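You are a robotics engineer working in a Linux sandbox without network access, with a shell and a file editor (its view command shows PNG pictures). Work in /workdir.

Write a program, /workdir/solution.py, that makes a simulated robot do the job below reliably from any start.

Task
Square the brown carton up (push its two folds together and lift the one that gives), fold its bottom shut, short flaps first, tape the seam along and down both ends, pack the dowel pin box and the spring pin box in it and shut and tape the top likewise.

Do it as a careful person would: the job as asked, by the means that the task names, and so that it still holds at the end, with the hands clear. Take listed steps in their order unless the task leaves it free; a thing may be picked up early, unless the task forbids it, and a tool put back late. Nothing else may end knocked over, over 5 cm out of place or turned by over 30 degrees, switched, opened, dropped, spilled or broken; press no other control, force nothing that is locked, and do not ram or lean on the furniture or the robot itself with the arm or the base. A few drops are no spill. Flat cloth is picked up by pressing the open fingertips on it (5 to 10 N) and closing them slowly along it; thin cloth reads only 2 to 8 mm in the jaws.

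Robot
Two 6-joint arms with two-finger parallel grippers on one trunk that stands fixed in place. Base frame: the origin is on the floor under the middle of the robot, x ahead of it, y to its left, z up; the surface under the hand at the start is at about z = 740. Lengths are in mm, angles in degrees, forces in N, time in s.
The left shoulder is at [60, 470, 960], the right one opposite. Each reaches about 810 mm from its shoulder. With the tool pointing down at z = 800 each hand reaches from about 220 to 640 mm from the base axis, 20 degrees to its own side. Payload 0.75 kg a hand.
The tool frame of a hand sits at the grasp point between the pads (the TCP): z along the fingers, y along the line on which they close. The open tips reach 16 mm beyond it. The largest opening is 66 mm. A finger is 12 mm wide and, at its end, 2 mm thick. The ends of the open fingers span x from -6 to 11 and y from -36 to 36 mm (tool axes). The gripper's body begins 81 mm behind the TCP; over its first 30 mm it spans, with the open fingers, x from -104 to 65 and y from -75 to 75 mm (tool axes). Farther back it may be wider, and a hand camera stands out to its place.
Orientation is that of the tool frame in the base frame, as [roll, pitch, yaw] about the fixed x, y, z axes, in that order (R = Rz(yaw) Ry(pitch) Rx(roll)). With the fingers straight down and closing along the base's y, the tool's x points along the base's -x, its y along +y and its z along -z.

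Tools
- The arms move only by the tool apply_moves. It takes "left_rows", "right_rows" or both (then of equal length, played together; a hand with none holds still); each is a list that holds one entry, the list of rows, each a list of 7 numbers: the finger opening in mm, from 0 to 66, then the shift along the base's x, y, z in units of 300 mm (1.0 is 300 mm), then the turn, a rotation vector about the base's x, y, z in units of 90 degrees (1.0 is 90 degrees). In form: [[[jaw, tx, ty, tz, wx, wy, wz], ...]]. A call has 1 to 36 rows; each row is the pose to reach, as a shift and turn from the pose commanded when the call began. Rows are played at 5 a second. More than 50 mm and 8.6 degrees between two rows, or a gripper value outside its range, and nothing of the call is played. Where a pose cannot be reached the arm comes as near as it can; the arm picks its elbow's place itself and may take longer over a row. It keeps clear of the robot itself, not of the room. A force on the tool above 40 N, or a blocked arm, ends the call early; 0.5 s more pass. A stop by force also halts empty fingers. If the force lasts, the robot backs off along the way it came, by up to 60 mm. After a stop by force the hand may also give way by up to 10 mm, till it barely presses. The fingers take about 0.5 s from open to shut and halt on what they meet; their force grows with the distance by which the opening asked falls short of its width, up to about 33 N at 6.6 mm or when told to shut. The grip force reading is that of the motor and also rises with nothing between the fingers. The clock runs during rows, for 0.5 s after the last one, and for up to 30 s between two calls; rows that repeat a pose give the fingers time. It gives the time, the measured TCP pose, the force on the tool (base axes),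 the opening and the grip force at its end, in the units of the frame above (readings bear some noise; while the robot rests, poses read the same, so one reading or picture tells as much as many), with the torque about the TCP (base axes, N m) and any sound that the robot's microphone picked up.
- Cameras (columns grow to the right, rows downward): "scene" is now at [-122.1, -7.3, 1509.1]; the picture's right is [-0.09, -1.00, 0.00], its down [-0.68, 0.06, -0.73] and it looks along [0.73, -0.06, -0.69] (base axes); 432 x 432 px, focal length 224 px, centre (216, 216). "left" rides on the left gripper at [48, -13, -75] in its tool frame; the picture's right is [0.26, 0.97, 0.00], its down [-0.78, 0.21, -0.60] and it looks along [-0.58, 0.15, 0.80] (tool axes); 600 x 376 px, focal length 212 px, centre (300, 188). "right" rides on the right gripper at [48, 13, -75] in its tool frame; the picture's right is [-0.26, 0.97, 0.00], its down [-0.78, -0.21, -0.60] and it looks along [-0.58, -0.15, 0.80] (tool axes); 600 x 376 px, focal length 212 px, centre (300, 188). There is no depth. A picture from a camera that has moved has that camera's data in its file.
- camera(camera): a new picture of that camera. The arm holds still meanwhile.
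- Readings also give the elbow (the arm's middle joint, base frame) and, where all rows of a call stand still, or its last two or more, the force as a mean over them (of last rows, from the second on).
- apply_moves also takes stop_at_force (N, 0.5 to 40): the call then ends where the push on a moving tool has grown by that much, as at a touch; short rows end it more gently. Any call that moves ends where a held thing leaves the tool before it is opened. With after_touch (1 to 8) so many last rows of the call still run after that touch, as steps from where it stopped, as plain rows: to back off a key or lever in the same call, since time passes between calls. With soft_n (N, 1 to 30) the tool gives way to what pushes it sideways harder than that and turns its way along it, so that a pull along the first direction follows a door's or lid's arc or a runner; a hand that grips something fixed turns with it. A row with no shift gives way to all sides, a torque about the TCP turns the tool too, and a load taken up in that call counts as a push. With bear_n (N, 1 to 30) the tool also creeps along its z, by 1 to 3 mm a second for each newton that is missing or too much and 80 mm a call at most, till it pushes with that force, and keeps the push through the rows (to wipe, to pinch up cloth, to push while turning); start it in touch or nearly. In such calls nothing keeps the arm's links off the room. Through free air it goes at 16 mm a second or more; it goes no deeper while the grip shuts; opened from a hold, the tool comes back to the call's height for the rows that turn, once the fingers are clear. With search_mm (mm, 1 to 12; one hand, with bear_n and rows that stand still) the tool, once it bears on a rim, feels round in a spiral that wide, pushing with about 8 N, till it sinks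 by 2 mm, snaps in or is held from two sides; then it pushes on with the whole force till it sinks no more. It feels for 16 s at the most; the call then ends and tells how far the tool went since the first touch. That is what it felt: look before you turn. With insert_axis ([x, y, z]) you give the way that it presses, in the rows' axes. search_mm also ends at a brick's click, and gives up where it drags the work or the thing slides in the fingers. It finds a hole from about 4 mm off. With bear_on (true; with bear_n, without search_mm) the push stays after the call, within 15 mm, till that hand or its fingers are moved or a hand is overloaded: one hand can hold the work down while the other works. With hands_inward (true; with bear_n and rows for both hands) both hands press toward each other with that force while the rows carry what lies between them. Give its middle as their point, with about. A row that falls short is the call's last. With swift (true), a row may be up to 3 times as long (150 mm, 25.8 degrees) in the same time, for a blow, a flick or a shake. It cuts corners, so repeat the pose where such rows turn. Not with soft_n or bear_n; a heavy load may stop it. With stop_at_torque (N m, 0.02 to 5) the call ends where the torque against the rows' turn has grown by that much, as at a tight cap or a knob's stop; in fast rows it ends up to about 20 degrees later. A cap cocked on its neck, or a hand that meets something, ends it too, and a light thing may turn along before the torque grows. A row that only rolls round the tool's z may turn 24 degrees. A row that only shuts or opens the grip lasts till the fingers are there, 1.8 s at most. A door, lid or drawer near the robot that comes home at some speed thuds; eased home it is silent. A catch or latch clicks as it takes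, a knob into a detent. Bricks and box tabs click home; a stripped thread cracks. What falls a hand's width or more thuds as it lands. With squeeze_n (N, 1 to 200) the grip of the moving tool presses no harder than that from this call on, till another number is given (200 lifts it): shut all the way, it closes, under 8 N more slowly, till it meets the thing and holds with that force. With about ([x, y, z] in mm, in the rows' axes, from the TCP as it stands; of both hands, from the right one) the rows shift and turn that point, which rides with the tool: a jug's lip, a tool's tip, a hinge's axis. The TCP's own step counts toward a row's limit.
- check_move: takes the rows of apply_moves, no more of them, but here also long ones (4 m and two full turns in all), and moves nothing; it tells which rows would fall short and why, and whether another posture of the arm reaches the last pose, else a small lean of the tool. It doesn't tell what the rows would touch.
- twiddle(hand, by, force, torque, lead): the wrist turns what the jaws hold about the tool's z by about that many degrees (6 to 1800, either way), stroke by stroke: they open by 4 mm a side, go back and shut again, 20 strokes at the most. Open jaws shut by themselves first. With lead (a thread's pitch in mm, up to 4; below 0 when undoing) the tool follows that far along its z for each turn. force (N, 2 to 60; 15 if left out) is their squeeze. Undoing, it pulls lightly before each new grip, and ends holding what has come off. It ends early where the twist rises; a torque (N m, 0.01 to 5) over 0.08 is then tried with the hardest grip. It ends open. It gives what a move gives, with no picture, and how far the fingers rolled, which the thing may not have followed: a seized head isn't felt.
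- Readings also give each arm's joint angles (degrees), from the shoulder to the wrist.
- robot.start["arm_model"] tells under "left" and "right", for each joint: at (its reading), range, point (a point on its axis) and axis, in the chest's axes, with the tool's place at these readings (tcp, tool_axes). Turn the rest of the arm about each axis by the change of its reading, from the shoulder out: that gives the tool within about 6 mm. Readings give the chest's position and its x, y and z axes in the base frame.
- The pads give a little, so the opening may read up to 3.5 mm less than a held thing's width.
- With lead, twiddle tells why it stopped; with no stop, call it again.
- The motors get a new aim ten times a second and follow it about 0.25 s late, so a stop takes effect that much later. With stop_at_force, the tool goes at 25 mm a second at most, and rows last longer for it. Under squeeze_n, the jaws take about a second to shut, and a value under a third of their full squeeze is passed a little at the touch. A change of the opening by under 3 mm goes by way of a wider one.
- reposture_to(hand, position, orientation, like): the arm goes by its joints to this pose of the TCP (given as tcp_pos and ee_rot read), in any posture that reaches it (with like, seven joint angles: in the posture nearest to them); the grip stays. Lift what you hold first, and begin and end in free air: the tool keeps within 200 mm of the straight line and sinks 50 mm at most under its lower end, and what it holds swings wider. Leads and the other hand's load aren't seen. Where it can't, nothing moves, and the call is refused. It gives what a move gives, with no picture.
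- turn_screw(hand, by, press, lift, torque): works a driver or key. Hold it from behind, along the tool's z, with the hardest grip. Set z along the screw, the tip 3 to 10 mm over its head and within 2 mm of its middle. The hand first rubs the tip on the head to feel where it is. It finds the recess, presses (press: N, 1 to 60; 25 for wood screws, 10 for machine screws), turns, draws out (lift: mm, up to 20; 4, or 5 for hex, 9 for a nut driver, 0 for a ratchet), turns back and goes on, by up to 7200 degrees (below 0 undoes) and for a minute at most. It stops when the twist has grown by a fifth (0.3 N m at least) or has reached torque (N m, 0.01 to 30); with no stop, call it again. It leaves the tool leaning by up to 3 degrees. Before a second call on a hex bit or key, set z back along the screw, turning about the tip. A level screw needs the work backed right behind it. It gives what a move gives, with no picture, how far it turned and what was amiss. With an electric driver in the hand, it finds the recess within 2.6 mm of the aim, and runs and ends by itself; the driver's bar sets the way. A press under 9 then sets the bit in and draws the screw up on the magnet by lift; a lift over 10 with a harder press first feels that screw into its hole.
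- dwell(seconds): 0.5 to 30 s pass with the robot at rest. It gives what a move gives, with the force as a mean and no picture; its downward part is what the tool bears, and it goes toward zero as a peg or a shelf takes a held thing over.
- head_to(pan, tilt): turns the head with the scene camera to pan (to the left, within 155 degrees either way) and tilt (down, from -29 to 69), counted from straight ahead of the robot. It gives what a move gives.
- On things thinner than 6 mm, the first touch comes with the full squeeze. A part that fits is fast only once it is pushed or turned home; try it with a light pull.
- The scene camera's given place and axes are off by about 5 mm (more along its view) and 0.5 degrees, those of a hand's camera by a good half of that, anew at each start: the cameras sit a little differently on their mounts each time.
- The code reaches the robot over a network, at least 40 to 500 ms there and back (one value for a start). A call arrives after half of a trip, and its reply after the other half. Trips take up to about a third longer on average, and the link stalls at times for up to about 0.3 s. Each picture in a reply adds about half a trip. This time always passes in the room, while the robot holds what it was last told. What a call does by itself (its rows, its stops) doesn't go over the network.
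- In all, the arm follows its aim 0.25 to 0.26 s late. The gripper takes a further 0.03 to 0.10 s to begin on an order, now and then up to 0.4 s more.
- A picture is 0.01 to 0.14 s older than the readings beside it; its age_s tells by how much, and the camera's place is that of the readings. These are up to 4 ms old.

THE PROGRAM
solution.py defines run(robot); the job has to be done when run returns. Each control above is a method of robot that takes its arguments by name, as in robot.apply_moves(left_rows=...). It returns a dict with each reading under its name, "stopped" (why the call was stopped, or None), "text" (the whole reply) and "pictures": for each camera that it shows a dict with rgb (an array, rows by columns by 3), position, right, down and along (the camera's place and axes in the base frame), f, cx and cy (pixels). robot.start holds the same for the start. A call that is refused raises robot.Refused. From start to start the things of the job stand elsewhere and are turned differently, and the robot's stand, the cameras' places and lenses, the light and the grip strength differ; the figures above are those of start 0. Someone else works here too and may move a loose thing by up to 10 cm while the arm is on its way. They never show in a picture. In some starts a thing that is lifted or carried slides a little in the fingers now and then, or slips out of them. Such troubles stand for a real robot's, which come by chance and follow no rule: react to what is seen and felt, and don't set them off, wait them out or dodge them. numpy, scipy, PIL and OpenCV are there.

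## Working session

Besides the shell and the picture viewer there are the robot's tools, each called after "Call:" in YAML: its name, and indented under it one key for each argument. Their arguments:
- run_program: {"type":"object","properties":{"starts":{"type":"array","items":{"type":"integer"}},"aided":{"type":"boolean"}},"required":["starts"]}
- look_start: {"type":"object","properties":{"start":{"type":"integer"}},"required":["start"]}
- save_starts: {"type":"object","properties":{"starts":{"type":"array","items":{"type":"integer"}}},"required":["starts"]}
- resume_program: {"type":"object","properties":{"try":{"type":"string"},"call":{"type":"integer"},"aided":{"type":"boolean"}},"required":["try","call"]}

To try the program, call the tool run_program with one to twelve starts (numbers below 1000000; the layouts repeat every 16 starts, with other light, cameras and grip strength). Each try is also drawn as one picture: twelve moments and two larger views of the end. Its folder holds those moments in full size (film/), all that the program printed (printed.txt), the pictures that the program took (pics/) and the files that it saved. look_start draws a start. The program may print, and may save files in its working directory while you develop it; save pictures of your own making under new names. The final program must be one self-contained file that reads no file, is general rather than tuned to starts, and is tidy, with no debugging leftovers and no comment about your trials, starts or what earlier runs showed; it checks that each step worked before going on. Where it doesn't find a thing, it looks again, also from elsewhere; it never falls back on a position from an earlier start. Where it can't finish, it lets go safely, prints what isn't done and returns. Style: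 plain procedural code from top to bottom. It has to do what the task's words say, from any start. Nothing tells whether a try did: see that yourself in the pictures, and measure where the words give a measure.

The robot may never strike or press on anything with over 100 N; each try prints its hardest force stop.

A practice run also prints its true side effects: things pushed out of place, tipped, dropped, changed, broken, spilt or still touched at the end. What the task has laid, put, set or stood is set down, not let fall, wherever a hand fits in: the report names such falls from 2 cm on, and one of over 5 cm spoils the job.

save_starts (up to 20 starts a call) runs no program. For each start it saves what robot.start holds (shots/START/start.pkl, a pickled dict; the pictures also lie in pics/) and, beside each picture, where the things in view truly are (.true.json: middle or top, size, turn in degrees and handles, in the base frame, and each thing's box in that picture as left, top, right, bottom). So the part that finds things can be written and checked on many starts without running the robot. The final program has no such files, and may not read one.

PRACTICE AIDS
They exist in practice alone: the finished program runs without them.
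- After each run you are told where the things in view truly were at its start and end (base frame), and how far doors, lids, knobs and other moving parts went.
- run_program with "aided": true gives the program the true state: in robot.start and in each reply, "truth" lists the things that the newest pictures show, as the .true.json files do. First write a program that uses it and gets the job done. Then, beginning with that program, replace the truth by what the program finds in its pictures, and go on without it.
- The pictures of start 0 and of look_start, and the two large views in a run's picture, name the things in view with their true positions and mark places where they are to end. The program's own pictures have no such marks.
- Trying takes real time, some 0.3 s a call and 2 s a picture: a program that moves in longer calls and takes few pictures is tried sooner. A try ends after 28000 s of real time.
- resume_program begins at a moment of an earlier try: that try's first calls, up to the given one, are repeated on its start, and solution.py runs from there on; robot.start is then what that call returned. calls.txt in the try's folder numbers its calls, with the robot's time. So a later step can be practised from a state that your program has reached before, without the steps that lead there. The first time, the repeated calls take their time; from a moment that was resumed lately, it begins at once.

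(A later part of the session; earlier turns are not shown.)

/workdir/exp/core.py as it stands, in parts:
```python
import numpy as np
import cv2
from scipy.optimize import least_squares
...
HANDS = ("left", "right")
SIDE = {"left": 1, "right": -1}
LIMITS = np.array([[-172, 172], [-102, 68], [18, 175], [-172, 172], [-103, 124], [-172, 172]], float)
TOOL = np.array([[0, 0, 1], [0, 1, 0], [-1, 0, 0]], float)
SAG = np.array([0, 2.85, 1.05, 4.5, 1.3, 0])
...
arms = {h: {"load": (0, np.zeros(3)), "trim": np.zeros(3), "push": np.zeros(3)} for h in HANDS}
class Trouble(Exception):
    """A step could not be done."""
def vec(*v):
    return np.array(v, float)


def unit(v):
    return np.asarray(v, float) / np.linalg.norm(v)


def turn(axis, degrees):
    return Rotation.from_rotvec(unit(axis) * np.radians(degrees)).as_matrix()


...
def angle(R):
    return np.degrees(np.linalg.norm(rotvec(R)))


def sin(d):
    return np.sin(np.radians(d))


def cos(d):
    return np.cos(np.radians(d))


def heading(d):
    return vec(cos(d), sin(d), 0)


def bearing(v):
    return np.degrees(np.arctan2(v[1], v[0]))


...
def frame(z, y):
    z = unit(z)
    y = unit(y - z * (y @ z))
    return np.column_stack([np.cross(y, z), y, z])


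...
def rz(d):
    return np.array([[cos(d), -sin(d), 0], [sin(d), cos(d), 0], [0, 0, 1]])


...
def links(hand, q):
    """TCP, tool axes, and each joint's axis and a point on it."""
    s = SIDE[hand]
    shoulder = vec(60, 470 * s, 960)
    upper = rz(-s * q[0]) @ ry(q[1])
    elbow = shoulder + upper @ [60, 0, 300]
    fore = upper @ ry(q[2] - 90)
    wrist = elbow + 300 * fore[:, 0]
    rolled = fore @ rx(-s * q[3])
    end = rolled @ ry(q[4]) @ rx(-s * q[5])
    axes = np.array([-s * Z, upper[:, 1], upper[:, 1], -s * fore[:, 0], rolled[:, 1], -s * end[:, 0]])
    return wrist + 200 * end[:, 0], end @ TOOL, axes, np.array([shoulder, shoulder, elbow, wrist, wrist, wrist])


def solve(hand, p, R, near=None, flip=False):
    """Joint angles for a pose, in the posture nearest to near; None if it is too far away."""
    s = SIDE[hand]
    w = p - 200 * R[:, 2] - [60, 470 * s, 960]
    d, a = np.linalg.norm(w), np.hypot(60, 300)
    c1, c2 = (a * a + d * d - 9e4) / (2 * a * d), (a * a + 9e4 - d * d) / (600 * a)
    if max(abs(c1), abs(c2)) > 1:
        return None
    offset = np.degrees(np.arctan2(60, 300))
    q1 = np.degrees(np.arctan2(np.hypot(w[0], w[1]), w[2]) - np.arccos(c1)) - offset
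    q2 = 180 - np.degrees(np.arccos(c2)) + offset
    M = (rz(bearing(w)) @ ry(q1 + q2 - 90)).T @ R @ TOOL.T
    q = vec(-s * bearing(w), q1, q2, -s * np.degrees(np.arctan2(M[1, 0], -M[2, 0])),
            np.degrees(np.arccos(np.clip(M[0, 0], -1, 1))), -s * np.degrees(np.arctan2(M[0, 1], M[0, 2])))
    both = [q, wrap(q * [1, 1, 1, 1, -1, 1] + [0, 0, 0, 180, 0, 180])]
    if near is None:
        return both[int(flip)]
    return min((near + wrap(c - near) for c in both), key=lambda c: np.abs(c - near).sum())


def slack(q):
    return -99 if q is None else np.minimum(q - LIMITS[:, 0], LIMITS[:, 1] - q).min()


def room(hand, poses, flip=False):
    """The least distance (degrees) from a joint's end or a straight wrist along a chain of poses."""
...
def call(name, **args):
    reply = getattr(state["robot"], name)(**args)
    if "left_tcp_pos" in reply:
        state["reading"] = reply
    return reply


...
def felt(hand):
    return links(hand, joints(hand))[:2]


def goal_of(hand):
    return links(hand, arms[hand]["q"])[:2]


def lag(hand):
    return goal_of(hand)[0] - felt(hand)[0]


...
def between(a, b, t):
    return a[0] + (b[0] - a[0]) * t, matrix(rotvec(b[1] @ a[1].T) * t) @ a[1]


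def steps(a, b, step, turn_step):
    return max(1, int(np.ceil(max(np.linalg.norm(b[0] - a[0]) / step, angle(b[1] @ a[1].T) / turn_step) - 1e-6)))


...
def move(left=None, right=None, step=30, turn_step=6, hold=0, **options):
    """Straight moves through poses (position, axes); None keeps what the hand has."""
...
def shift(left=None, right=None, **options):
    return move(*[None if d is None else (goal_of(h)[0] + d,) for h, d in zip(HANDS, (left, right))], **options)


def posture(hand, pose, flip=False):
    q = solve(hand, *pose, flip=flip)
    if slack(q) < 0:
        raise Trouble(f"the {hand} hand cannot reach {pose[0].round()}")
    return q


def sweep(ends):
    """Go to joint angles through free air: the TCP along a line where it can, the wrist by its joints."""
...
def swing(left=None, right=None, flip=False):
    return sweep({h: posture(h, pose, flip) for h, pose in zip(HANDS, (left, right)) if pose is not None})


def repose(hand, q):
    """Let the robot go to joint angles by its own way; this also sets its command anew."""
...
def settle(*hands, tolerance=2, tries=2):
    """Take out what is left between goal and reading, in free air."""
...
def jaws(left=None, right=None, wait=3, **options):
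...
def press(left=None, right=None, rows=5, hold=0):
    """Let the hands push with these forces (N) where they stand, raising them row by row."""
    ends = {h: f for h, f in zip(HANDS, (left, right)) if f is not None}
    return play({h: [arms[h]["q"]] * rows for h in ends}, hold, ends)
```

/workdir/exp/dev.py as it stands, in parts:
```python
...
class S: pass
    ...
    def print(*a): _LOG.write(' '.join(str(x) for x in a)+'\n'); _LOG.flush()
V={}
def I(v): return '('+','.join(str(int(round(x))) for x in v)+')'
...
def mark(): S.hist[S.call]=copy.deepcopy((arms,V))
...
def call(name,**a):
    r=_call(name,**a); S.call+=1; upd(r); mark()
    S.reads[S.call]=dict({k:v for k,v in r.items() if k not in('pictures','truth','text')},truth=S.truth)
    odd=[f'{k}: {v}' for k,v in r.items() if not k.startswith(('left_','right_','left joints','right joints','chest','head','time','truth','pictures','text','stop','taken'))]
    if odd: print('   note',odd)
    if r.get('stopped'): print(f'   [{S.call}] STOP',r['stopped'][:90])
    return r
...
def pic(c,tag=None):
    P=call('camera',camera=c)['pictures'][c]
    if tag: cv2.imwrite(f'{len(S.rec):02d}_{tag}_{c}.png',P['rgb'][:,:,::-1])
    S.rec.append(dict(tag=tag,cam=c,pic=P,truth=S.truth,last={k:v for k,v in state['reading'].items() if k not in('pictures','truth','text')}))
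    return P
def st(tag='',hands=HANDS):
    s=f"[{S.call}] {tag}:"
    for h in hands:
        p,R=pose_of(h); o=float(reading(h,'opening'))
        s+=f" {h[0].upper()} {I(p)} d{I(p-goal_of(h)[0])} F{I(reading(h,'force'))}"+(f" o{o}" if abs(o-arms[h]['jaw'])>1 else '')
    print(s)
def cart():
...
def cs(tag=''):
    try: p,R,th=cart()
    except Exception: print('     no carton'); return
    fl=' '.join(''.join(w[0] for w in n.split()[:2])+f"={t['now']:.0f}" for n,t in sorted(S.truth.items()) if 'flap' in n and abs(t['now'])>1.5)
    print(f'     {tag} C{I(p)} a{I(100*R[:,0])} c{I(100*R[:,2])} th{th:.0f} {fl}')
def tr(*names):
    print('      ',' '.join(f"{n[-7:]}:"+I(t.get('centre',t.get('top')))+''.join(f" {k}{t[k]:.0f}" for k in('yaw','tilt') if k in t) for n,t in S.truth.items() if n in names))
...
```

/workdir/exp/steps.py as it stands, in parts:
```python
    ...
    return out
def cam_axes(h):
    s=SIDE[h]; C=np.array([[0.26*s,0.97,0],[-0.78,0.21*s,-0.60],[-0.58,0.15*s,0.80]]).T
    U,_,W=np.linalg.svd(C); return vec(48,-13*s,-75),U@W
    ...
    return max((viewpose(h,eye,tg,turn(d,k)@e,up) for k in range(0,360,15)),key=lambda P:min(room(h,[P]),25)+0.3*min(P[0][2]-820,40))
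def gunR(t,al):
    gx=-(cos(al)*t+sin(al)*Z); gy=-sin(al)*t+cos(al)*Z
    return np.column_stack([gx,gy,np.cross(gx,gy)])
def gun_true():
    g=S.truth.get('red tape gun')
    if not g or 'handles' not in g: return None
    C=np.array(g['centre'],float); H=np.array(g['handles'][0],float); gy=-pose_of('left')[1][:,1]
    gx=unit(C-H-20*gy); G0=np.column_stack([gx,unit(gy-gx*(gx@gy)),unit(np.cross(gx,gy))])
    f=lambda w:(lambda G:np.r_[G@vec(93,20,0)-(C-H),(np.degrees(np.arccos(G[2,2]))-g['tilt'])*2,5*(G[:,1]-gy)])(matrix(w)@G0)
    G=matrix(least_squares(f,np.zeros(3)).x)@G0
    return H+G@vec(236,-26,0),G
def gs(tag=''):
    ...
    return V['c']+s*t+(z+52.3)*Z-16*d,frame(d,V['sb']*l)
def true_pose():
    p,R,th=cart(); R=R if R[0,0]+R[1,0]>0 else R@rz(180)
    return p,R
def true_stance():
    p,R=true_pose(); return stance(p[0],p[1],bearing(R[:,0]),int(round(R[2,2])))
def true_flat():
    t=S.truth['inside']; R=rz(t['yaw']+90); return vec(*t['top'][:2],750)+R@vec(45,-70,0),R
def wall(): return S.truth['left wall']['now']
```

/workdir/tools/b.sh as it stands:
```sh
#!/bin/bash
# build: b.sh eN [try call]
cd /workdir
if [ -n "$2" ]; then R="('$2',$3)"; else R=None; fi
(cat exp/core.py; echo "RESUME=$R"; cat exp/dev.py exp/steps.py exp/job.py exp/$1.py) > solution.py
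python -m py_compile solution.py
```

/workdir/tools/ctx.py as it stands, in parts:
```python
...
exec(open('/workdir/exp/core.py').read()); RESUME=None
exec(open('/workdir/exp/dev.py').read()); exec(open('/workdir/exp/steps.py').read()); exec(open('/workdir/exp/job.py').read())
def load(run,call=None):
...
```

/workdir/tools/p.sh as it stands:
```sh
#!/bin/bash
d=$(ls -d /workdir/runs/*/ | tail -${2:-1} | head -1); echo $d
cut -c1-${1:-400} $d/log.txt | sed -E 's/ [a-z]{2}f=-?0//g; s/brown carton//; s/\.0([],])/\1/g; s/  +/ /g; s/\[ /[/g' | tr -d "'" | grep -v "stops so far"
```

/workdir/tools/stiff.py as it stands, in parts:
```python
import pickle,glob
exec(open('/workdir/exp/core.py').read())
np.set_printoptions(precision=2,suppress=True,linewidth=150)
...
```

```bash
cd /workdir && cp exp/job.py exp/job_old.py && cat > exp/job.py <<'E'

# ---------------------------------------------------------------- hands

PARK = vec(20, 0, 88)
TABLE = 740
HALF_LONG, HALF_WIDE, HALF_HIGH, FLAP = 101.75, 71.75, 50.5, 71
SHORT_HINGE, TOP = 46.5, 52.3
HEIGHTS = {-1: TABLE + HALF_HIGH + FLAP, 0: TABLE + 73.5, 1: TABLE + 55}
FLAT_TOP, BOX_TOP = TABLE + 10, TABLE + 34


def stance(x, y, course, up):
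    """The carton's pose on the table: open top down (-1), lying with the top ahead (0) or top up (1)."""
    a = heading(course)
    c = up * Z if up else np.cross(a, Z)
    return vec(x, y, HEIGHTS[up]), np.column_stack([a, np.cross(c, a), c])


def fingertips(point, along, closing):
    R = frame(along, closing)
    return point - 16 * R[:, 2], R


def tip_of(hand):
    p, R = felt(hand)
    return p + 16 * R[:, 2]


def raised(pose, height):
    return pose[0] + height * Z, pose[1]


def reachable(hand, pose, flip=False, need=8, most=60):
    """The pose, leaning about the fingertips toward the shoulder as far as the arm's reach asks."""
    across, tip = np.cross(Z, SHOULDER[hand] - pose[0]), pose[0] + 16 * pose[1][:, 2]
    options = [turn(across, lean) @ pose[1] for lean in range(0, most + 1, 2)]
    return max(((tip - 16 * R[:, 2], R) for R in options), key=lambda o: min(slack(solve(hand, *o, flip=flip)), need))


def hover(hand, pose, flip=False, height=1010):
    return reachable(hand, raised(pose, max(height - pose[0][2], 0)), flip)


def parked(q):
    return np.r_[PARK, q[3:]]


def park(*hands):
    """Lift the hands and take them out of the way and out of the picture."""
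    hands = hands or HANDS
    move(**{h: hover(h, goal_of(h), arms[h]["q"][4] < 0) for h in hands})
    sweep({h: parked(arms[h]["q"]) for h in hands})


def come_over(poses, flip=False, height=1010):
    """From where they are parked, bring the hands over these poses."""
    ends = {h: posture(h, hover(h, pose, flip, height), flip) for h, pose in poses.items()}
    for h, q in ends.items():
        repose(h, parked(q))
    sweep(ends)


def touch_down(*hands):
    """Go on lowering the hands till they meet something; the heights at which their tips then read."""
    free = list(hands)
    for _ in range(8):
        before = {h: tip_of(h)[2] for h in free}
        shift(**{h: -3.5 * Z for h in free})
        free = [h for h in free if before[h] - tip_of(h)[2] > 1.4 or lag(h)[2] > -3]
        if not free:
            return {h: tip_of(h)[2] for h in hands}
    raise Trouble("the fingers found nothing to touch")


# ---------------------------------------------------------------- squaring up

def slide_flat(start, end):
    """Press open fingers on the flat carton and slide it toward a place, as far as one hand reaches."""
    best = (1,)
    for hand, offset, roll in product(HANDS, (0, -50, 50), (90, 270)):
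        route = []
        for t in np.linspace(0, 1, 11):
            p, R = between(start, end, t)
            pose = fingertips(p + R @ vec(0, offset, 0), -Z, R @ heading(roll))
            if room(hand, [raised(pose, 60), *route, pose]) < 6:
                break
            route.append(pose)
        if len(route) - abs(offset) / 100 > best[0]:
            best = len(route) - abs(offset) / 100, hand, route
    if len(best) == 1:
        raise Trouble("the flat carton is out of reach")
    _, hand, route = best
    jaws(**{hand: 66}, wait=0)
    come_over({hand: route[0]})
    move(**{hand: raised(route[0], 20)})
    move(**{hand: route[0]}, step=6)
    press(**{hand: -7 * Z})
    move(**{hand: route[1:]}, step=10, turn_step=3)
    st(f'slid {len(route)}',[hand]) #d
    press(**{hand: 0 * Z}, rows=2)
    shift(**{hand: 40 * Z}, step=10)
    park(hand)


def square_up(flat):
    """Push the two folds together, lift the right one, and fold the tube past square so that it stays square."""
    u, v = flat[1][:, 0], flat[1][:, 1]
    fold = vec(*flat[0][:2], 0) + 170 * v
    level = {h: TABLE for h in HANDS}

    def poke(hand, across, height, lean):
        along = -Z * cos(lean) - SIDE[hand] * v * sin(lean)
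        return fingertips(fold + across * v + (level[hand] + height) * Z, along, np.cross(u, along))

    def left(opened, gap=0):
        t = np.clip((opened - 35) / 40, 0, 1)
        return poke("left", gap + 1 + 3 * t, 14 * t, 37 + 15 * t)

    def right(opened, gap=0):
        lean = np.interp(opened, [40, 80, 135], [37, 45, 28])
        return poke("right", -201 - gap - 140 * cos(opened), np.interp(opened, [20, 80], [140, 145]) * sin(opened), lean)

    def thrust(opened):
        diagonal = unit(v * (200 + 140 * cos(opened)) - Z * 140 * sin(opened))
        return np.interp(opened, [15, 40, 100], [20, 10, 7]) * diagonal - 5 * Z * (opened > 105)

    def open_to(*angles):
        for opened in angles:
            force = thrust(opened)
            move(left(opened), right(opened), step=6, turn_step=3, pushes={"left": -(force @ v) * v, "right": force})

    jaws(0, 0, wait=0)
    wide = {"left": left(0, 16), "right": right(0, 16)}
    come_over(wide)
    move(**{h: [raised(p, 30), raised(p, 5)] for h, p in wide.items()}, step=20)
    level.update(touch_down(*HANDS))
    move(left(0, 16), right(2, 16))
    settle(*HANDS)
    move(left(0), right(2), step=4)
    press(-20 * v, 20 * v)
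    st(f'push {I(level.values())}') #d
    span = np.linalg.norm(tip_of("left") - tip_of("right"))
    open_to(9, 16, 25, 35)
    print('   span',round(span),round(np.linalg.norm(tip_of("left") - tip_of("right"))),wall()) #d
    open_to(47, 60, 75, 90, 105)
    st(f'arc wall {wall()}') #d
    press(right=thrust(106), rows=2)
    move([raised(left(105, 16), 40), raised(left(105, 65), 70)], step=12, pushes={"left": 0 * Z})
    for opened in (115, 123, 129, 133, 137, 141):
        if not move(right=right(opened), step=6, pushes={"right": thrust(opened)}) or (opened > 125 and lag("right") @ v > 3):
            break
    st(f'arc {opened} wall {wall()} h {tip_of("right")[2]-level["right"]:.0f}',['right']) #d
    call("dwell", seconds=4)
    for opened in (125, 110, 95):
        move(right=right(opened), step=8, pushes={"right": thrust(opened) * (opened - 95) / 40})
    move(right=raised(right(90, 25), 25), step=10)
    park()


# ---------------------------------------------------------------- turning the carton

def clamp(hand, pose, line, tilt, spot, squeeze):
    """Open fingertips on an end wall, closing along a line and at a spot given in the carton's axes."""
    p, R = pose
    out, closing = SIDE[hand] * R[:, 0], R @ line
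    up = np.cross(out, closing)
    up *= np.sign(up[2])
    along = -out * cos(tilt) - up * sin(tilt)
    side = np.sign(np.cross(along, closing)[2])
    return fingertips(p + R @ spot + out * (103.5 - squeeze), along, side * closing)


def carry(start, end, lift, line, tilt, spot, squeeze, flip=False):
    """Take the carton between both hands from one pose to another."""
    parts = steps(start, end, 40, 9)
    path = [start, raised(start, lift)]
    path += [raised(between(start, end, t), lift * (1 + 0.7 * sin(180 * t))) for t in np.arange(1, parts + 1) / parts]
    path += [raised(end, min(lift, 10)), raised(end, 1)]

    def both(pose, depth):
        return {h: clamp(h, pose, line, tilt, spot, depth) for h in HANDS}

    print('   room', [round(room(h, [both(p, 0)[h] for p in path], flip)) for h in HANDS]) #d
    jaws(66, 66, wait=0)
    come_over(both(start, -25), flip)
    move(**both(start, -25))
    settle(*HANDS)
    for k, pose in enumerate(path):
        move(**both(pose, squeeze), step=12 if 0 < k < len(path) - 1 else 6, turn_step=4)
        if k in (0,len(path)//2,len(path)-1): st('carry'); cs() #d
        a = pose[1][:, 0]
        lags = {h: lag(h) for h in HANDS}
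        preload = np.mean([-SIDE[h] * (lags[h] + arms[h]["trim"]) @ a for h in HANDS])
        gap = (lags["left"] - lags["right"]) @ a / 2
        for h in HANDS:
            arms[h]["trim"] = arms[h]["trim"] + 0.6 * (lags[h] + SIDE[h] * (preload - squeeze - gap) * a)
    move(**both(end, 0), step=4)
    for h in HANDS:
        arms[h]["trim"] = np.zeros(3)
    move(**both(end, -25), step=5)
    park()


def slew(start, end, squeeze=7):
    carry(start, end, 6, Y, 62, start[1].T @ (25 * Z), squeeze)


def tip_over(start, end):
    """A quarter turn about the long axis, gripped high so that the hands stay above the things around."""
    lying, standing = sorted((start[1], end[1]), key=lambda R: abs(R[2, 2]))
    up_lying, up_standing = lying.T @ Z, standing.T @ Z
    upright = up_standing[2] > 0
    top = up_lying * cos(55 if upright else 45) + up_standing * sin(55 if upright else 45)
    carry(start, end, 36, np.cross(X, top), 38, 22 * up_lying + 18 * upright * up_standing, 11, flip=True)


# ---------------------------------------------------------------- flaps

def fold_short_flaps(pose):
    """Push both short flaps in, then pinch each against its wall so that it springs back to about level."""
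    a = pose[1][:, 0]

    def place(hand, radius, fold, lean, opening=66):
        out = SIDE[hand] * a
        tip = pose[0] + out * (HALF_LONG - radius * sin(fold)) + Z * (SHORT_HINGE + radius * cos(fold)) + 8 * np.cross(a, Z)
        p, R = fingertips(tip, -Z * cos(lean) - out * sin(lean), a)
        return p + SIDE[hand] * R[:, 1] * opening / 2, R

    def both(*way):
        return {h: [place(h, *w) for w in way] for h in HANDS}

    jaws(66, 66, wait=0)
    come_over({h: place(h, 62, -24, 32) for h in HANDS}, height=pose[0][2] + 160)
    move(**both((62, -24, 32)), step=15)
    settle(*HANDS)
    move(**both((58, -8, 32), (52, 5, 32), (47, 20, 30), (42, 45, 25), (38, 70, 20), (36, 90, 15), (36, 115, 12), (38, 130, 10)), step=5)
    st('short'); cs() #d
    for opening, fold in ((45, 132), (32, 138), (24, 147), (18, 156), (12, 164), (9, 167)):
        for h in HANDS:
            arms[h]["jaw"] = opening
        move(**both((27 / -cos(fold), fold, 8, opening)), step=5, hold=2)
    jaws(9, 9, wait=4)
    call("dwell", seconds=3)
    st('pinch'); cs() #d
    jaws(24, 24, wait=2)
    for h in HANDS:
        arms[h]["jaw"] = 66
    move(**both((38, 130, 10)), step=8)
    move(**both((30, 90, 10), (90, 10, 20)), step=12)
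    park()


def long_flap_pose(hand, pose, radius, fold, lean):
    """Shut fingertips on a long flap that is folded inward by so many degrees."""
    a = pose[1][:, 0]
    out = SIDE[hand] * np.cross(Z, a)
    along = -Z - out * np.tan(np.radians(lean)) - 0.7 * SIDE[hand] * a
    tip = pose[0] + out * (HALF_WIDE - radius * sin(fold)) + Z * (HALF_HIGH + radius * cos(fold))
    return fingertips(tip, along, np.cross(along, -out))


def fold_long_flaps(pose):
    def both(*way):
        return {h: [long_flap_pose(h, pose, *w) for w in way] for h in HANDS}

    jaws(0, 0, wait=0)
    come_over({h: r[0] for h, r in both((62, -24, 25)).items()}, height=pose[0][2] + 160)
    move(**both((62, -24, 25)), step=15)
    settle(*HANDS)
    move(**both((58, -8, 25), (54, 5, 25), (51, 20, 25), (49, 32, 24)), step=5)
    st('long'); cs() #d
    move(**both((47, 45, 22), (45, 70, 20), (44, 90, 20), (44, 100, 20)), step=5)
    call("dwell", seconds=2)
    st('long'); cs() #d
    move(**both((50, 60, 20), (110, 10, 20)), step=12)
    park()


def spread_long_flaps(pose):
    """Bend the long top flaps outward, the near one far, so that a hand fits into the carton."""
    def both(*way):
        return {"left": [long_flap_pose("left", pose, *w) for w in way],
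                "right": [long_flap_pose("right", pose, r, max(fold, -45), 5) for r, fold, _ in way]}

    jaws(0, 0, wait=0)
    come_over({h: r[0] for h, r in both((62, 25, 5)).items()})
    move(**both((62, 25, 5)))
    settle(*HANDS)
    move(**both((56, 5, 5), (54, -10, 5), (52, -20, 5), (50, -32, 5), (50, -45, 3), (50, -58, 3), (50, -70, 0), (50, -85, 0),
                (50, -100, 0), (50, -112, 0)), step=6)
    call("dwell", seconds=3)
    move(**both((50, -85, 0), (50, -60, 3), (52, -30, 3), (55, -5, 5), (90, 5, 5)), step=8)
    park()


def raise_long_flaps(pose):
    """Bring the spread long flaps back upright, coming from under their edges."""
    def both(*way):
        return {"left": [long_flap_pose("left", pose, *w) for w in way],
                "right": [long_flap_pose("right", pose, min(r, 62), max(fold, -42), min(lean, 35)) for r, fold, lean in way]}

    jaws(0, 0, wait=0)
    come_over({h: r[0] for h, r in both((88, -85, 45)).items()})
    move(**both((88, -85, 45)))
    settle(*HANDS)
    for w in ((66, -88, 45), (60, -75, 45), (58, -60, 45), (58, -42, 40), (58, -24, 30)):
        move(**both(w), step=6)
        st(str(w)); cs() #d


# ---------------------------------------------------------------- tape

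GUN_LOAD = 0.5, vec(55, -5, 55)
GUN_HANG = frame(vec(sin(46), 0, -cos(46)), -Y)
ROLLER = vec(130, 19, 135)


def gun_pose(carton, along, height, pitch, aside=0, roller=ROLLER):
    """The left hand's pose that has the roller at a place of the seam's frame, the handle leading and raised by pitch."""
    t = carton[1][:, 0]
    left = np.cross(Z, t)
    R = np.column_stack([-cos(pitch) * t - sin(pitch) * Z, cos(pitch) * Z - sin(pitch) * t, left]) @ GUN_HANG
    return carton[0] + along * t + aside * left + (TOP + height) * Z - R @ roller, R


def bar_pose(carton, aside, height, along=60, lean=58):
    """The right hand's shut fingers laid across the seam."""
    t = carton[1][:, 0]
    left = np.cross(Z, t)
    d = left * sin(lean) - Z * cos(lean)
    return fingertips(carton[0] + along * t + aside * left + (TOP + height) * Z, d, np.cross(t, d))


def brace_pose(carton, along, height, aside=0):
    """The right hand's open fingers against the near end wall, on both sides of the tape."""
    t = carton[1][:, 0]
    left = np.cross(Z, t)
    return fingertips(carton[0] + along * t + aside * left + (TOP + height) * Z, t * sin(25) - Z * cos(25), left)


def taping_place(up, gun):
    """Where both hands reach the whole seam best, with room beside the carton to take up the tape gun."""
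    def worth(pose):
        left = [gun_pose(pose, *w) for w in ((-120, 105, 60, 60), (-145, 50, 65), (-135, -55, 90), (-90, 24, 80), (0, -8, 60),
                                             (128, -8, 36), (128, 0, 8), (100, -45, 8), (110, -45, 75), (150, 20, 65))]
        right = room("right", [bar_pose(pose, 35, 80), bar_pose(pose, 15, -6)]), room("right", [brace_pose(pose, -125, -25)])
        return min(room("left", left), *right)

    y = min(-35, gun[0][1] - 212)
    best = max((stance(x, y, course, up) for x in (325, 338, 350) for course in range(28, 47, 3)), key=worth)
    print('   taping place',I(best[0]),round(bearing(best[1][:,0])),round(worth(best))) #d
    return best


def handle_pose(gun, tilt=0):
    return gun[0] + gun[1] @ vec(50, 0, -7), gun[1] @ frame(vec(sin(tilt), 0, -cos(tilt)), -Y)


def take_gun(gun):
    grip = handle_pose(gun)
    jaws(52, wait=0)
    come_over({"left": grip})
    move([raised(grip, 80), raised(grip, 40)])
    settle("left")
    move(grip, step=10)
    jaws(0, wait=5)
    st('gun',['left']) #d
    arms["left"]["load"] = GUN_LOAD
    move(raised(grip, 120), step=10, hold=3)
    move(reachable("left", raised(grip, 330)), step=15, hold=3)
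    repose("left", arms["left"]["q"])


def put_gun(gun):
    down = raised(handle_pose(gun, 20), 4)
    swing(reachable("left", raised(handle_pose(gun, 25), 280)))
    move(raised(handle_pose(gun, 25), 90), step=15)
    settle("left")
    move(down, step=6)
    arms["left"]["load"] = 0, np.zeros(3)
    jaws(wait=1, left=0)
    jaws(50)
    move(raised(handle_pose(gun), 120))
    park("left")


def tape_seam(carton):
    """Lay one strip up the near end, along the seam and down the far end, and cut it."""
    t = carton[1][:, 0]
    axes = np.array([t, np.cross(Z, t), Z])
    trim = vec(0, -4, 0)

    def roll(*way, step=6, turn_step=2):
        move([gun_pose(carton, s + trim[0], z + trim[2], pitch, trim[1] + sum(aside)) for s, z, pitch, *aside in way],
             step=step, turn_step=turn_step)
        gs(carton,str(way[-1])) #d

    def behind():
        """How far the roller stays behind its goal, along the seam, aside and upward."""
        (p, R), (p_felt, R_felt) = goal_of("left"), felt("left")
        return axes @ (p + R @ ROLLER - p_felt - R_felt @ ROLLER)

    def lean_on(wanted, *place):
        """Move the goal along the seam till the roller bears on an end wall with the wanted give."""
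        for _ in range(4):
            roll(place)
            if abs(wanted - behind()[0]) < 3:
                return
            trim[0] += np.clip(wanted - behind()[0], -10, 10)

    roll((0, 110, 60, 200), (-120, 105, 60, 60), step=25, turn_step=5)
    settle("left")
    gs(carton,'wait'); pic('scene','wait') #d
    jaws(right=0, wait=0)
    come_over({"right": bar_pose(carton, 35, 80)}, height=0)
    settle("right")
    move(right=[bar_pose(carton, *w) for w in ((35, 50), (30, 30), (22, 15), (15, 0), (15, -6))], step=6)
    st('bar',['right']); cs() #d
    roll((-145, 50, 65), (-145, 0, 80), (-138, -55, 90), step=15, turn_step=4)
    lean_on(23, -90, -55, 90)
    trim[0] -= 5
    roll((-85, -35, 88), (-85, -15, 85))
    roll((-88, 5, 82), (-90, 24, 80))
    roll((-82, 18, 78), (-76, -8, 75))
    roll((-45, -8, 70), (-10, -8, 62))
    move(right=[bar_pose(carton, 15, 25, 70), bar_pose(carton, -60, 60, 70), bar_pose(carton, -150, 80, 40, 45)])
    cs() #d
    roll((20, -8, 55), (60, -8, 48))
    arms["right"]["jaw"] = 66
    swing(right=brace_pose(carton, -135, 60, -130))
    move(right=[brace_pose(carton, -135, 60), brace_pose(carton, -125, -25)])
    settle("right")
    move(right=brace_pose(carton, -107, -25), step=6)
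    st('brace',['right']); cs() #d
    roll((90, -8, 44), (105, -8, 41))
    on_top = behind()[2]
    for s in range(111, 150, 6):
        roll((s, -8, 38))
        if behind()[2] > on_top + 8:
            break
    trim[0] += s - 126
    roll((124, 0, 8), turn_step=3)
    lean_on(-11, 106, -3, 8)
    roll((106, -15, 8))
    lean_on(-13, 104, -28, 8)
    roll((104, -42, 8))
    roll((110, -45, 12), (114, -45, 55), (112, -45, 78), step=5, turn_step=3)
    roll((140, -40, 75), (160, 20, 65), (100, 110, 60, 200), step=20, turn_step=5)
    move(right=[brace_pose(carton, -125, -20), brace_pose(carton, -140, 80)])
    park("right")


# ---------------------------------------------------------------- packing

def rake(hand, start, end):
    """Press the fingertips on a box's top and draw it from one place to another."""
    point = start + 8 * unit(start - end)
    tangent = np.cross(Z, point - SHOULDER[hand])
    down = raised(reachable(hand, fingertips(point + 25 * Z, -Z, tangent), need=6), -25)
    jaws(**{hand: 18}, wait=0)
    come_over({hand: down})
    move(**{hand: [raised(down, 40), raised(down, 5)]}, step=20)
    move(**{hand: raised(down, -2)}, step=6)
    press(**{hand: -9 * Z})
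    move(**{hand: (down[0] - 2 * Z + (end - start) * 1.1,)}, step=10)
    st('raked',[hand]) #d
    press(**{hand: 0 * Z}, rows=2)
    shift(**{hand: 40 * Z + lag(hand) * [-1, -1, 0]}, step=10)
    park(hand)


def box_grip(hand, top, back):
    """Fingers straight down astride a box, the hand's bulky side toward back."""
    return reachable(hand, fingertips(top + 4 * back - 15 * Z, -Z, np.cross(Z, back)), need=5, most=12)


def pack(hand, box, carton, slot):
    top, e = box[0], box[1][:, 0]
    grip = box_grip(hand, top, e * np.sign(e @ (top - carton[0])))
    jaws(**{hand: 66}, wait=0)
    come_over({hand: grip}, height=980)
    move(**{hand: [raised(grip, 70), raised(grip, 35)]})
    settle(hand)
    pic(hand,'pre') #d
    move(**{hand: grip}, step=8)
    jaws(**{hand: 0}, wait=4)
    st('shut',[hand]); tr('dowel pin box','spring pin box') #d
    arms[hand]["load"] = 0.2, 16 * Z
    move(**{hand: [raised(grip, 60), hover(hand, grip, height=990)]}, step=15)
    a = carton[1][:, 0]

    def over(offset, height):
        return raised(box_grip(hand, vec(*carton[0][:2], BOX_TOP + 10) + slot * offset * a, np.cross(Z, a)), height)

    swing(**{hand: hover(hand, over(30, 0), height=990)})
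    move(**{hand: reachable(hand, over(30, 125), need=5)}, step=15)
    settle(hand)
    st('enter',[hand]); tr('dowel pin box','spring pin box'); cs(); pic(hand,'enter') #d
    for w in ((30, 70), (30, 35), (30, 12), (26, 5), (26, -2)):
        move(**{hand: over(*w)}, step=8)
        st(str(w),[hand]); tr('dowel pin box','spring pin box'); cs() #d
    arms[hand]["load"] = 0, np.zeros(3)
    jaws(**{hand: 51}, wait=3)
    move(**{hand: reachable(hand, over(26, 125), need=5)}, step=12)
    park(hand)
    tr('dowel pin box','spring pin box'); cs() #d
E
python - <<'E'
s=open('/workdir/exp/core.py').read()
s=s.replace("import numpy as np\n","from itertools import product\n\nimport numpy as np\n")
s=s.replace('''SIDE = {"left": 1, "right": -1}
''','''SIDE = {"left": 1, "right": -1}
SHOULDER = {h: np.array([60.0, 470 * SIDE[h], 960]) for h in HANDS}
''').replace("    shoulder = vec(60, 470 * s, 960)\n","    shoulder = SHOULDER[hand]\n").replace("- [60, 470 * s, 960]","- SHOULDER[hand]")
open('/workdir/exp/core.py','w').write(s)
s=open('/workdir/exp/steps.py').read()
keep=[s[s.index(a):s.index(b)] for a,b in (("def cam_axes","def gunR"),("def gun_true","def gs("),("def true_pose","def true_flat"))]
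s=''.join(keep)+s[s.index("def true_flat"):]+'''def gs(carton,tag=''):
    r=gun_true(); p,R=felt('left'); t=carton[1][:,0]; A=np.array([t,np.cross(Z,t),Z]); c=cart()[0]+TOP*Z
    ro,G=r
    print(f"[{S.call}] {tag} felt{I(A@(p+R@ROLLER-carton[0]-TOP*Z))} true{I(A@(ro-c))} al{np.degrees(np.arctan2(-G[2,0],-G[:,0]@t)):.0f} gz{I(np.degrees([G[:,2]@t,G[2,2]]))}")
def true_gun():
    g=S.truth['red tape gun']; R=rz(g['yaw']-2); return vec(*g['handles'][0]),R
def true_box(n):
    t=S.truth[n+' pin box']; return vec(*t['centre'][:2],BOX_TOP),rz(t['yaw'])
def look(tag=None):
    pic('scene',tag); call('dwell',seconds=.5); cs(tag or '')
'''
open('/workdir/exp/steps.py','w').write(s)
s=open('/workdir/exp/dev.py').read()
s=s.replace("if odd: print('   note',odd)","if odd: print('   '+' '.join(o[:110] for o in odd if 'stops so far' not in o).replace('heard: ','~'))")
open('/workdir/exp/dev.py','w').write(s)
E
cat > exp/m1.py <<'E'
def stage(k,name):
    if V.get('stage',0)>k or k>STOP: return False
    V['stage']=k; mark(); print(f'== {k} {name} @{S.call}'); return True
STOP=99
def main():
    if stage(0,'slide'):
        call('head_to',pan=5,tilt=52); park(); look('start'); V['gun']=gun=true_gun()
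        spot=vec(345,min(gun[0][1]-180,50)-170,FLAT_TOP),np.eye(3)
        for _ in range(3):
            f=true_flat(); print(I(f[0]),round(bearing(f[1][:,0])))
            if np.abs(f[0]-spot[0]).max()<15 and angle(f[1])<8: break
            slide_flat(f,spot); look('flat')
    gun=V['gun']; y=min(-10,gun[0][1]-240)
    if stage(1,'square'): square_up(true_flat()); look('tube')
    if stage(2,'down'): tip_over(true_stance(),stance(345,min(y,-30),90,-1)); look('down')
    if stage(3,'short'): fold_short_flaps(true_stance()); look('short')
    if stage(4,'long'): fold_long_flaps(true_stance()); look('long')
    if stage(5,'slew'): slew(true_stance(),taping_place(-1,gun)); look('slewed')
    if stage(6,'tape'): take_gun(true_gun()); tape_seam(true_stance()); put_gun(gun); look('taped'); tr('red tape gun')
    if stage(7,'slew'): slew(true_stance(),stance(345,y,90,-1)); look('back')
    if stage(8,'lie'): tip_over(true_stance(),stance(355,y,90,0)); look('lying')
    if stage(9,'up'): tip_over(true_stance(),stance(338,y,90,1)); look('up')
    if stage(10,'spread'): spread_long_flaps(true_stance()); look('spread')
    for k,n in enumerate(('dowel','spring')):
        if stage(11+k,n):
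            h='left' if true_box(n)[0][1]>0 else 'right'
            for _ in range(3):
                b=true_box(n); print(I(b[0]))
                if np.linalg.norm((b[0]-SHOULDER[h])[:2])<600: break
                rake(h,b[0],vec(515,SIDE[h]*110,BOX_TOP)); look()
            pack(h,true_box(n),true_stance(),1-2*k); look('packed')
    if stage(13,'short'): fold_short_flaps(true_stance()); look('short')
    if stage(14,'long'): raise_long_flaps(true_stance()); park(); look('raised')
    if stage(15,'end'): pass
E
tools/b.sh m1
```

```text
(no output)
```

Call:
run_program:
  starts: [0]
  aided: true

```text
start 0: the program ran to its end; ended at 180 s after 108 calls; force stops 0; side effects: none; picture: runs/064_start0/film.png
truly, at the start (base frame, mm): dowel pin box middle [597.0, 88.0, 757.0], turned 96.0 degrees; brown carton inside top [357.0, -32.0, 813.0], turned -101.0 degrees; spring pin box middle [580.0, -133.0, 757.0], turned 153.0 degrees; brown carton back wall middle [374.0, -177.0, 751.0], turned to 178.0 degrees (shut 90.0, open 0.0); brown carton back top flap middle [459.0, -194.0, 751.0], turned to 0.0 degrees (shut 90.0, open 0.0); brown carton back bottom flap middle [289.0, -161.0, 751.0], turned to 0.0 degrees (shut 90.0, open 0.0); red tape gun middle [415.0, 239.0, 769.0], turned 2.0 degrees; brown carton left bottom flap middle [326.0, 5.0, 748.0], turned to 0.0 degrees (shut 90.0, open 0.0); brown carton left wall middle [407.0, -10.0, 748.0], turned to 2.0 degrees (shut 90.0, open 0.0); brown carton front bottom flap middle [316.0, -24.0, 742.0], turned to 0.0 degrees (shut 90.0, open 0.0); brown carton front top flap middle [486.0, -56.0, 742.0], turned to 0.0 degrees (shut 90.0, open 0.0); brown carton left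 top flap middle [487.0, -26.0, 748.0], turned to 0.0 degrees (shut 90.0, open 0.0)
truly, at the end (base frame, mm): dowel pin box middle [597.0, 88.0, 757.0], turned 96.0 degrees; brown carton inside top [370.0, 104.0, 813.0], turned -102.0 degrees; spring pin box middle [580.0, -133.0, 757.0], turned 153.0 degrees; brown carton back top flap middle [480.0, -6.0, 858.0], turned to 0.1 degrees (shut 90.0, open 0.0); brown carton back bottom flap middle [312.0, 31.0, 857.0], turned to 0.2 degrees (shut 90.0, open 0.0); brown carton back wall middle [396.0, 13.0, 858.0], turned to 126.9 degrees (shut 90.0, open 0.0); brown carton left top flap middle [507.0, 135.0, 801.0], turned to 0.0 degrees (shut 90.0, open 0.0); brown carton left bottom flap middle [346.0, 169.0, 800.0], turned to 2.2 degrees (shut 90.0, open 0.0); brown carton right bottom flap middle [303.0, -28.0, 798.0], turned to 0.0 degrees (shut 90.0, open 0.0); brown carton left wall middle [426.0, 153.0, 801.0], turned to 53.1 degrees (shut 90.0, open 0.0); brown carton front top flap middle [498.0, 76.0, 742.0], turned to 0.6 degrees (shut 90.0, open 0.0); brown carton front bottom flap middle [329.0, 113.0, 742.0], turned to 0.5 degrees (shut 90.0, open 0.0); red tape gun middle [414.0, 241.0, 769.0], turned 0.0 degrees; carton leaflet middle [843.0, 77.0, 873.0], turned -79.0 degrees
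truly, parts that move: brown carton back wall turns from 90 (shut) to 0 (open) degrees: 178 at the start, 45 to 178 on the way, 126.9 at the end; brown carton back top flap turns from 90 (shut) to 0 (open) degrees: 0 at the start, 0 to 0.1 on the way, 0.1 at the end; brown carton back bottom flap turns from 90 (shut) to 0 (open) degrees: 0 at the start, 0 to 0.2 on the way, 0.2 at the end; brown carton left bottom flap turns from 90 (shut) to 0 (open) degrees: 0 at the start, 0 to 2.2 on the way, 2.2 at the end; brown carton left wall turns from 90 (shut) to 0 (open) degrees: 2 at the start, 2 to 135 on the way, 53.1 at the end; brown carton front bottom flap turns from 90 (shut) to 0 (open) degrees: 0 at the start, 0 to 1.7 on the way, 0.5 at the end; brown carton front top flap turns from 90 (shut) to 0 (open) degrees: 0 at the start, 0 to 0.7 on the way, 0.6 at the end; brown carton left top flap turns from 90 (shut) to 0 (open) degrees: 0 at the start, 0 to 0 on the way, 0 at the end
```

```bash
cd /workdir && cat > tools/q.sh <<'E'
#!/bin/bash
# compact log: q.sh [run index from end] [from-stage] [to-stage]
tools/p.sh 400 ${1:-1} | awk -v a=${2:-0} -v b=${3:-99} '/^== /{k=$2} (k>=a&&k<=b)||NR==1' | tr '\n' ' ' | sed -E 's/(\[[0-9]+\] |== )/\n\1/g; s/  +/ /g; s/ th9[01]//g; s/ c\(0,0,-?100\)//g; s/ (lb|rb|fb|bb)=90//g; s/ tilt0//g; s/pin box://g'; echo
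E
chmod +x tools/q.sh; tools/q.sh
```

```text
/workdir/runs/064_start0/ 
== 0 slide @0 start C(388,-109,746) a(19,98,0) c(98,-19,0) th2 (388,-109,750) -11 
[12] slid 11: R (348,-128,770) d(3,3,4) F(10,10,4) flat C(350,-124,746) a(1,100,0) c(100,-1,0) th2 (351,-125,750) -1 
== 1 square @18 
[31] push (741,741): L (357,58,754) d(3,2,0) F(-9,30,8) R (349,-306,759) d(2,0,1) F(-6,-20,1) span 344 327 35.6 
[40] arc wall 107.1: L (355,65,764) d(1,3,-1) F(1,4,3) R (353,-128,898) d(2,1,4) F(-7,-13,5) 
[46] arc 133 wall 135.0 h 110: R (356,-71,865) d(4,-3,4) F(-7,-19,11) tube C(349,-62,814) a(-3,100,0) c(100,3,0) 
== 2 down @55 room [16, 25] 
[62] carry: L (348,55,840) d(10,13,-3) F(-8,31,11) R (358,-183,842) d(12,-15,0) F(-8,-30,12) C(360,-61,813) a(-4,100,0) c(100,4,0) th94 
[69] carry: L (361,51,927) d(-1,-9,2) F(-10,6,0) R (364,-139,925) d(-2,11,1) F(-10,-4,1) C(391,-21,811) a(26,96,0) c(96,-26,0) th76 
[76] carry: L (373,25,866) d(-1,-50,-3) F(-10,8,3) R (372,-82,868) d(-2,53,-2) F(-9,-7,6) C(382,-21,782) a(24,97,0) c(97,-24,0) th33 down C(390,-25,802) a(25,97,0) c(97,-25,0) th56 
== 3 short @82 
[89] short: L (426,76,846) d(0,0,0) F(-10,10,2) R (371,-134,847) d(1,-2,1) F(-9,-10,1) C(397,4,787) a(25,97,-3) c(97,-25,0) th38 
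[97] pinch: L (426,73,848) d(2,2,0) F(3,-3,-4) R (373,-129,848) d(1,-3,0) F(6,8,-2) C(398,18,787) a(22,98,-2) c(98,-22,1) th37 short C(403,46,801) a(21,97,-6) c(98,-21,1) th53 lb=2 
== 4 long @104 Traceback (most recent call last): File "solution.py", line 408, in run try: main() ~~~~^^ File "solution.py", line 971, in main if stage(4,long): fold_long_flaps(true_stance()); look(long) ~~~~~~~~~~~~~~~^^^^^^^^^^^^^^^ File "solution.py", line 716, in fold_long_flaps move(**both((62, -24, 25)), step=15) ~~~~^^^^^^^^^^^^^^^^^^^^^^^^^^^^^^^^ File "solution.py", line 257, in move raise Trouble(f"the {h} hand cannot reach {then[h][0].round()}") <run_path>.Trouble: the right hand cannot reach [502. 16. 933.] 
```

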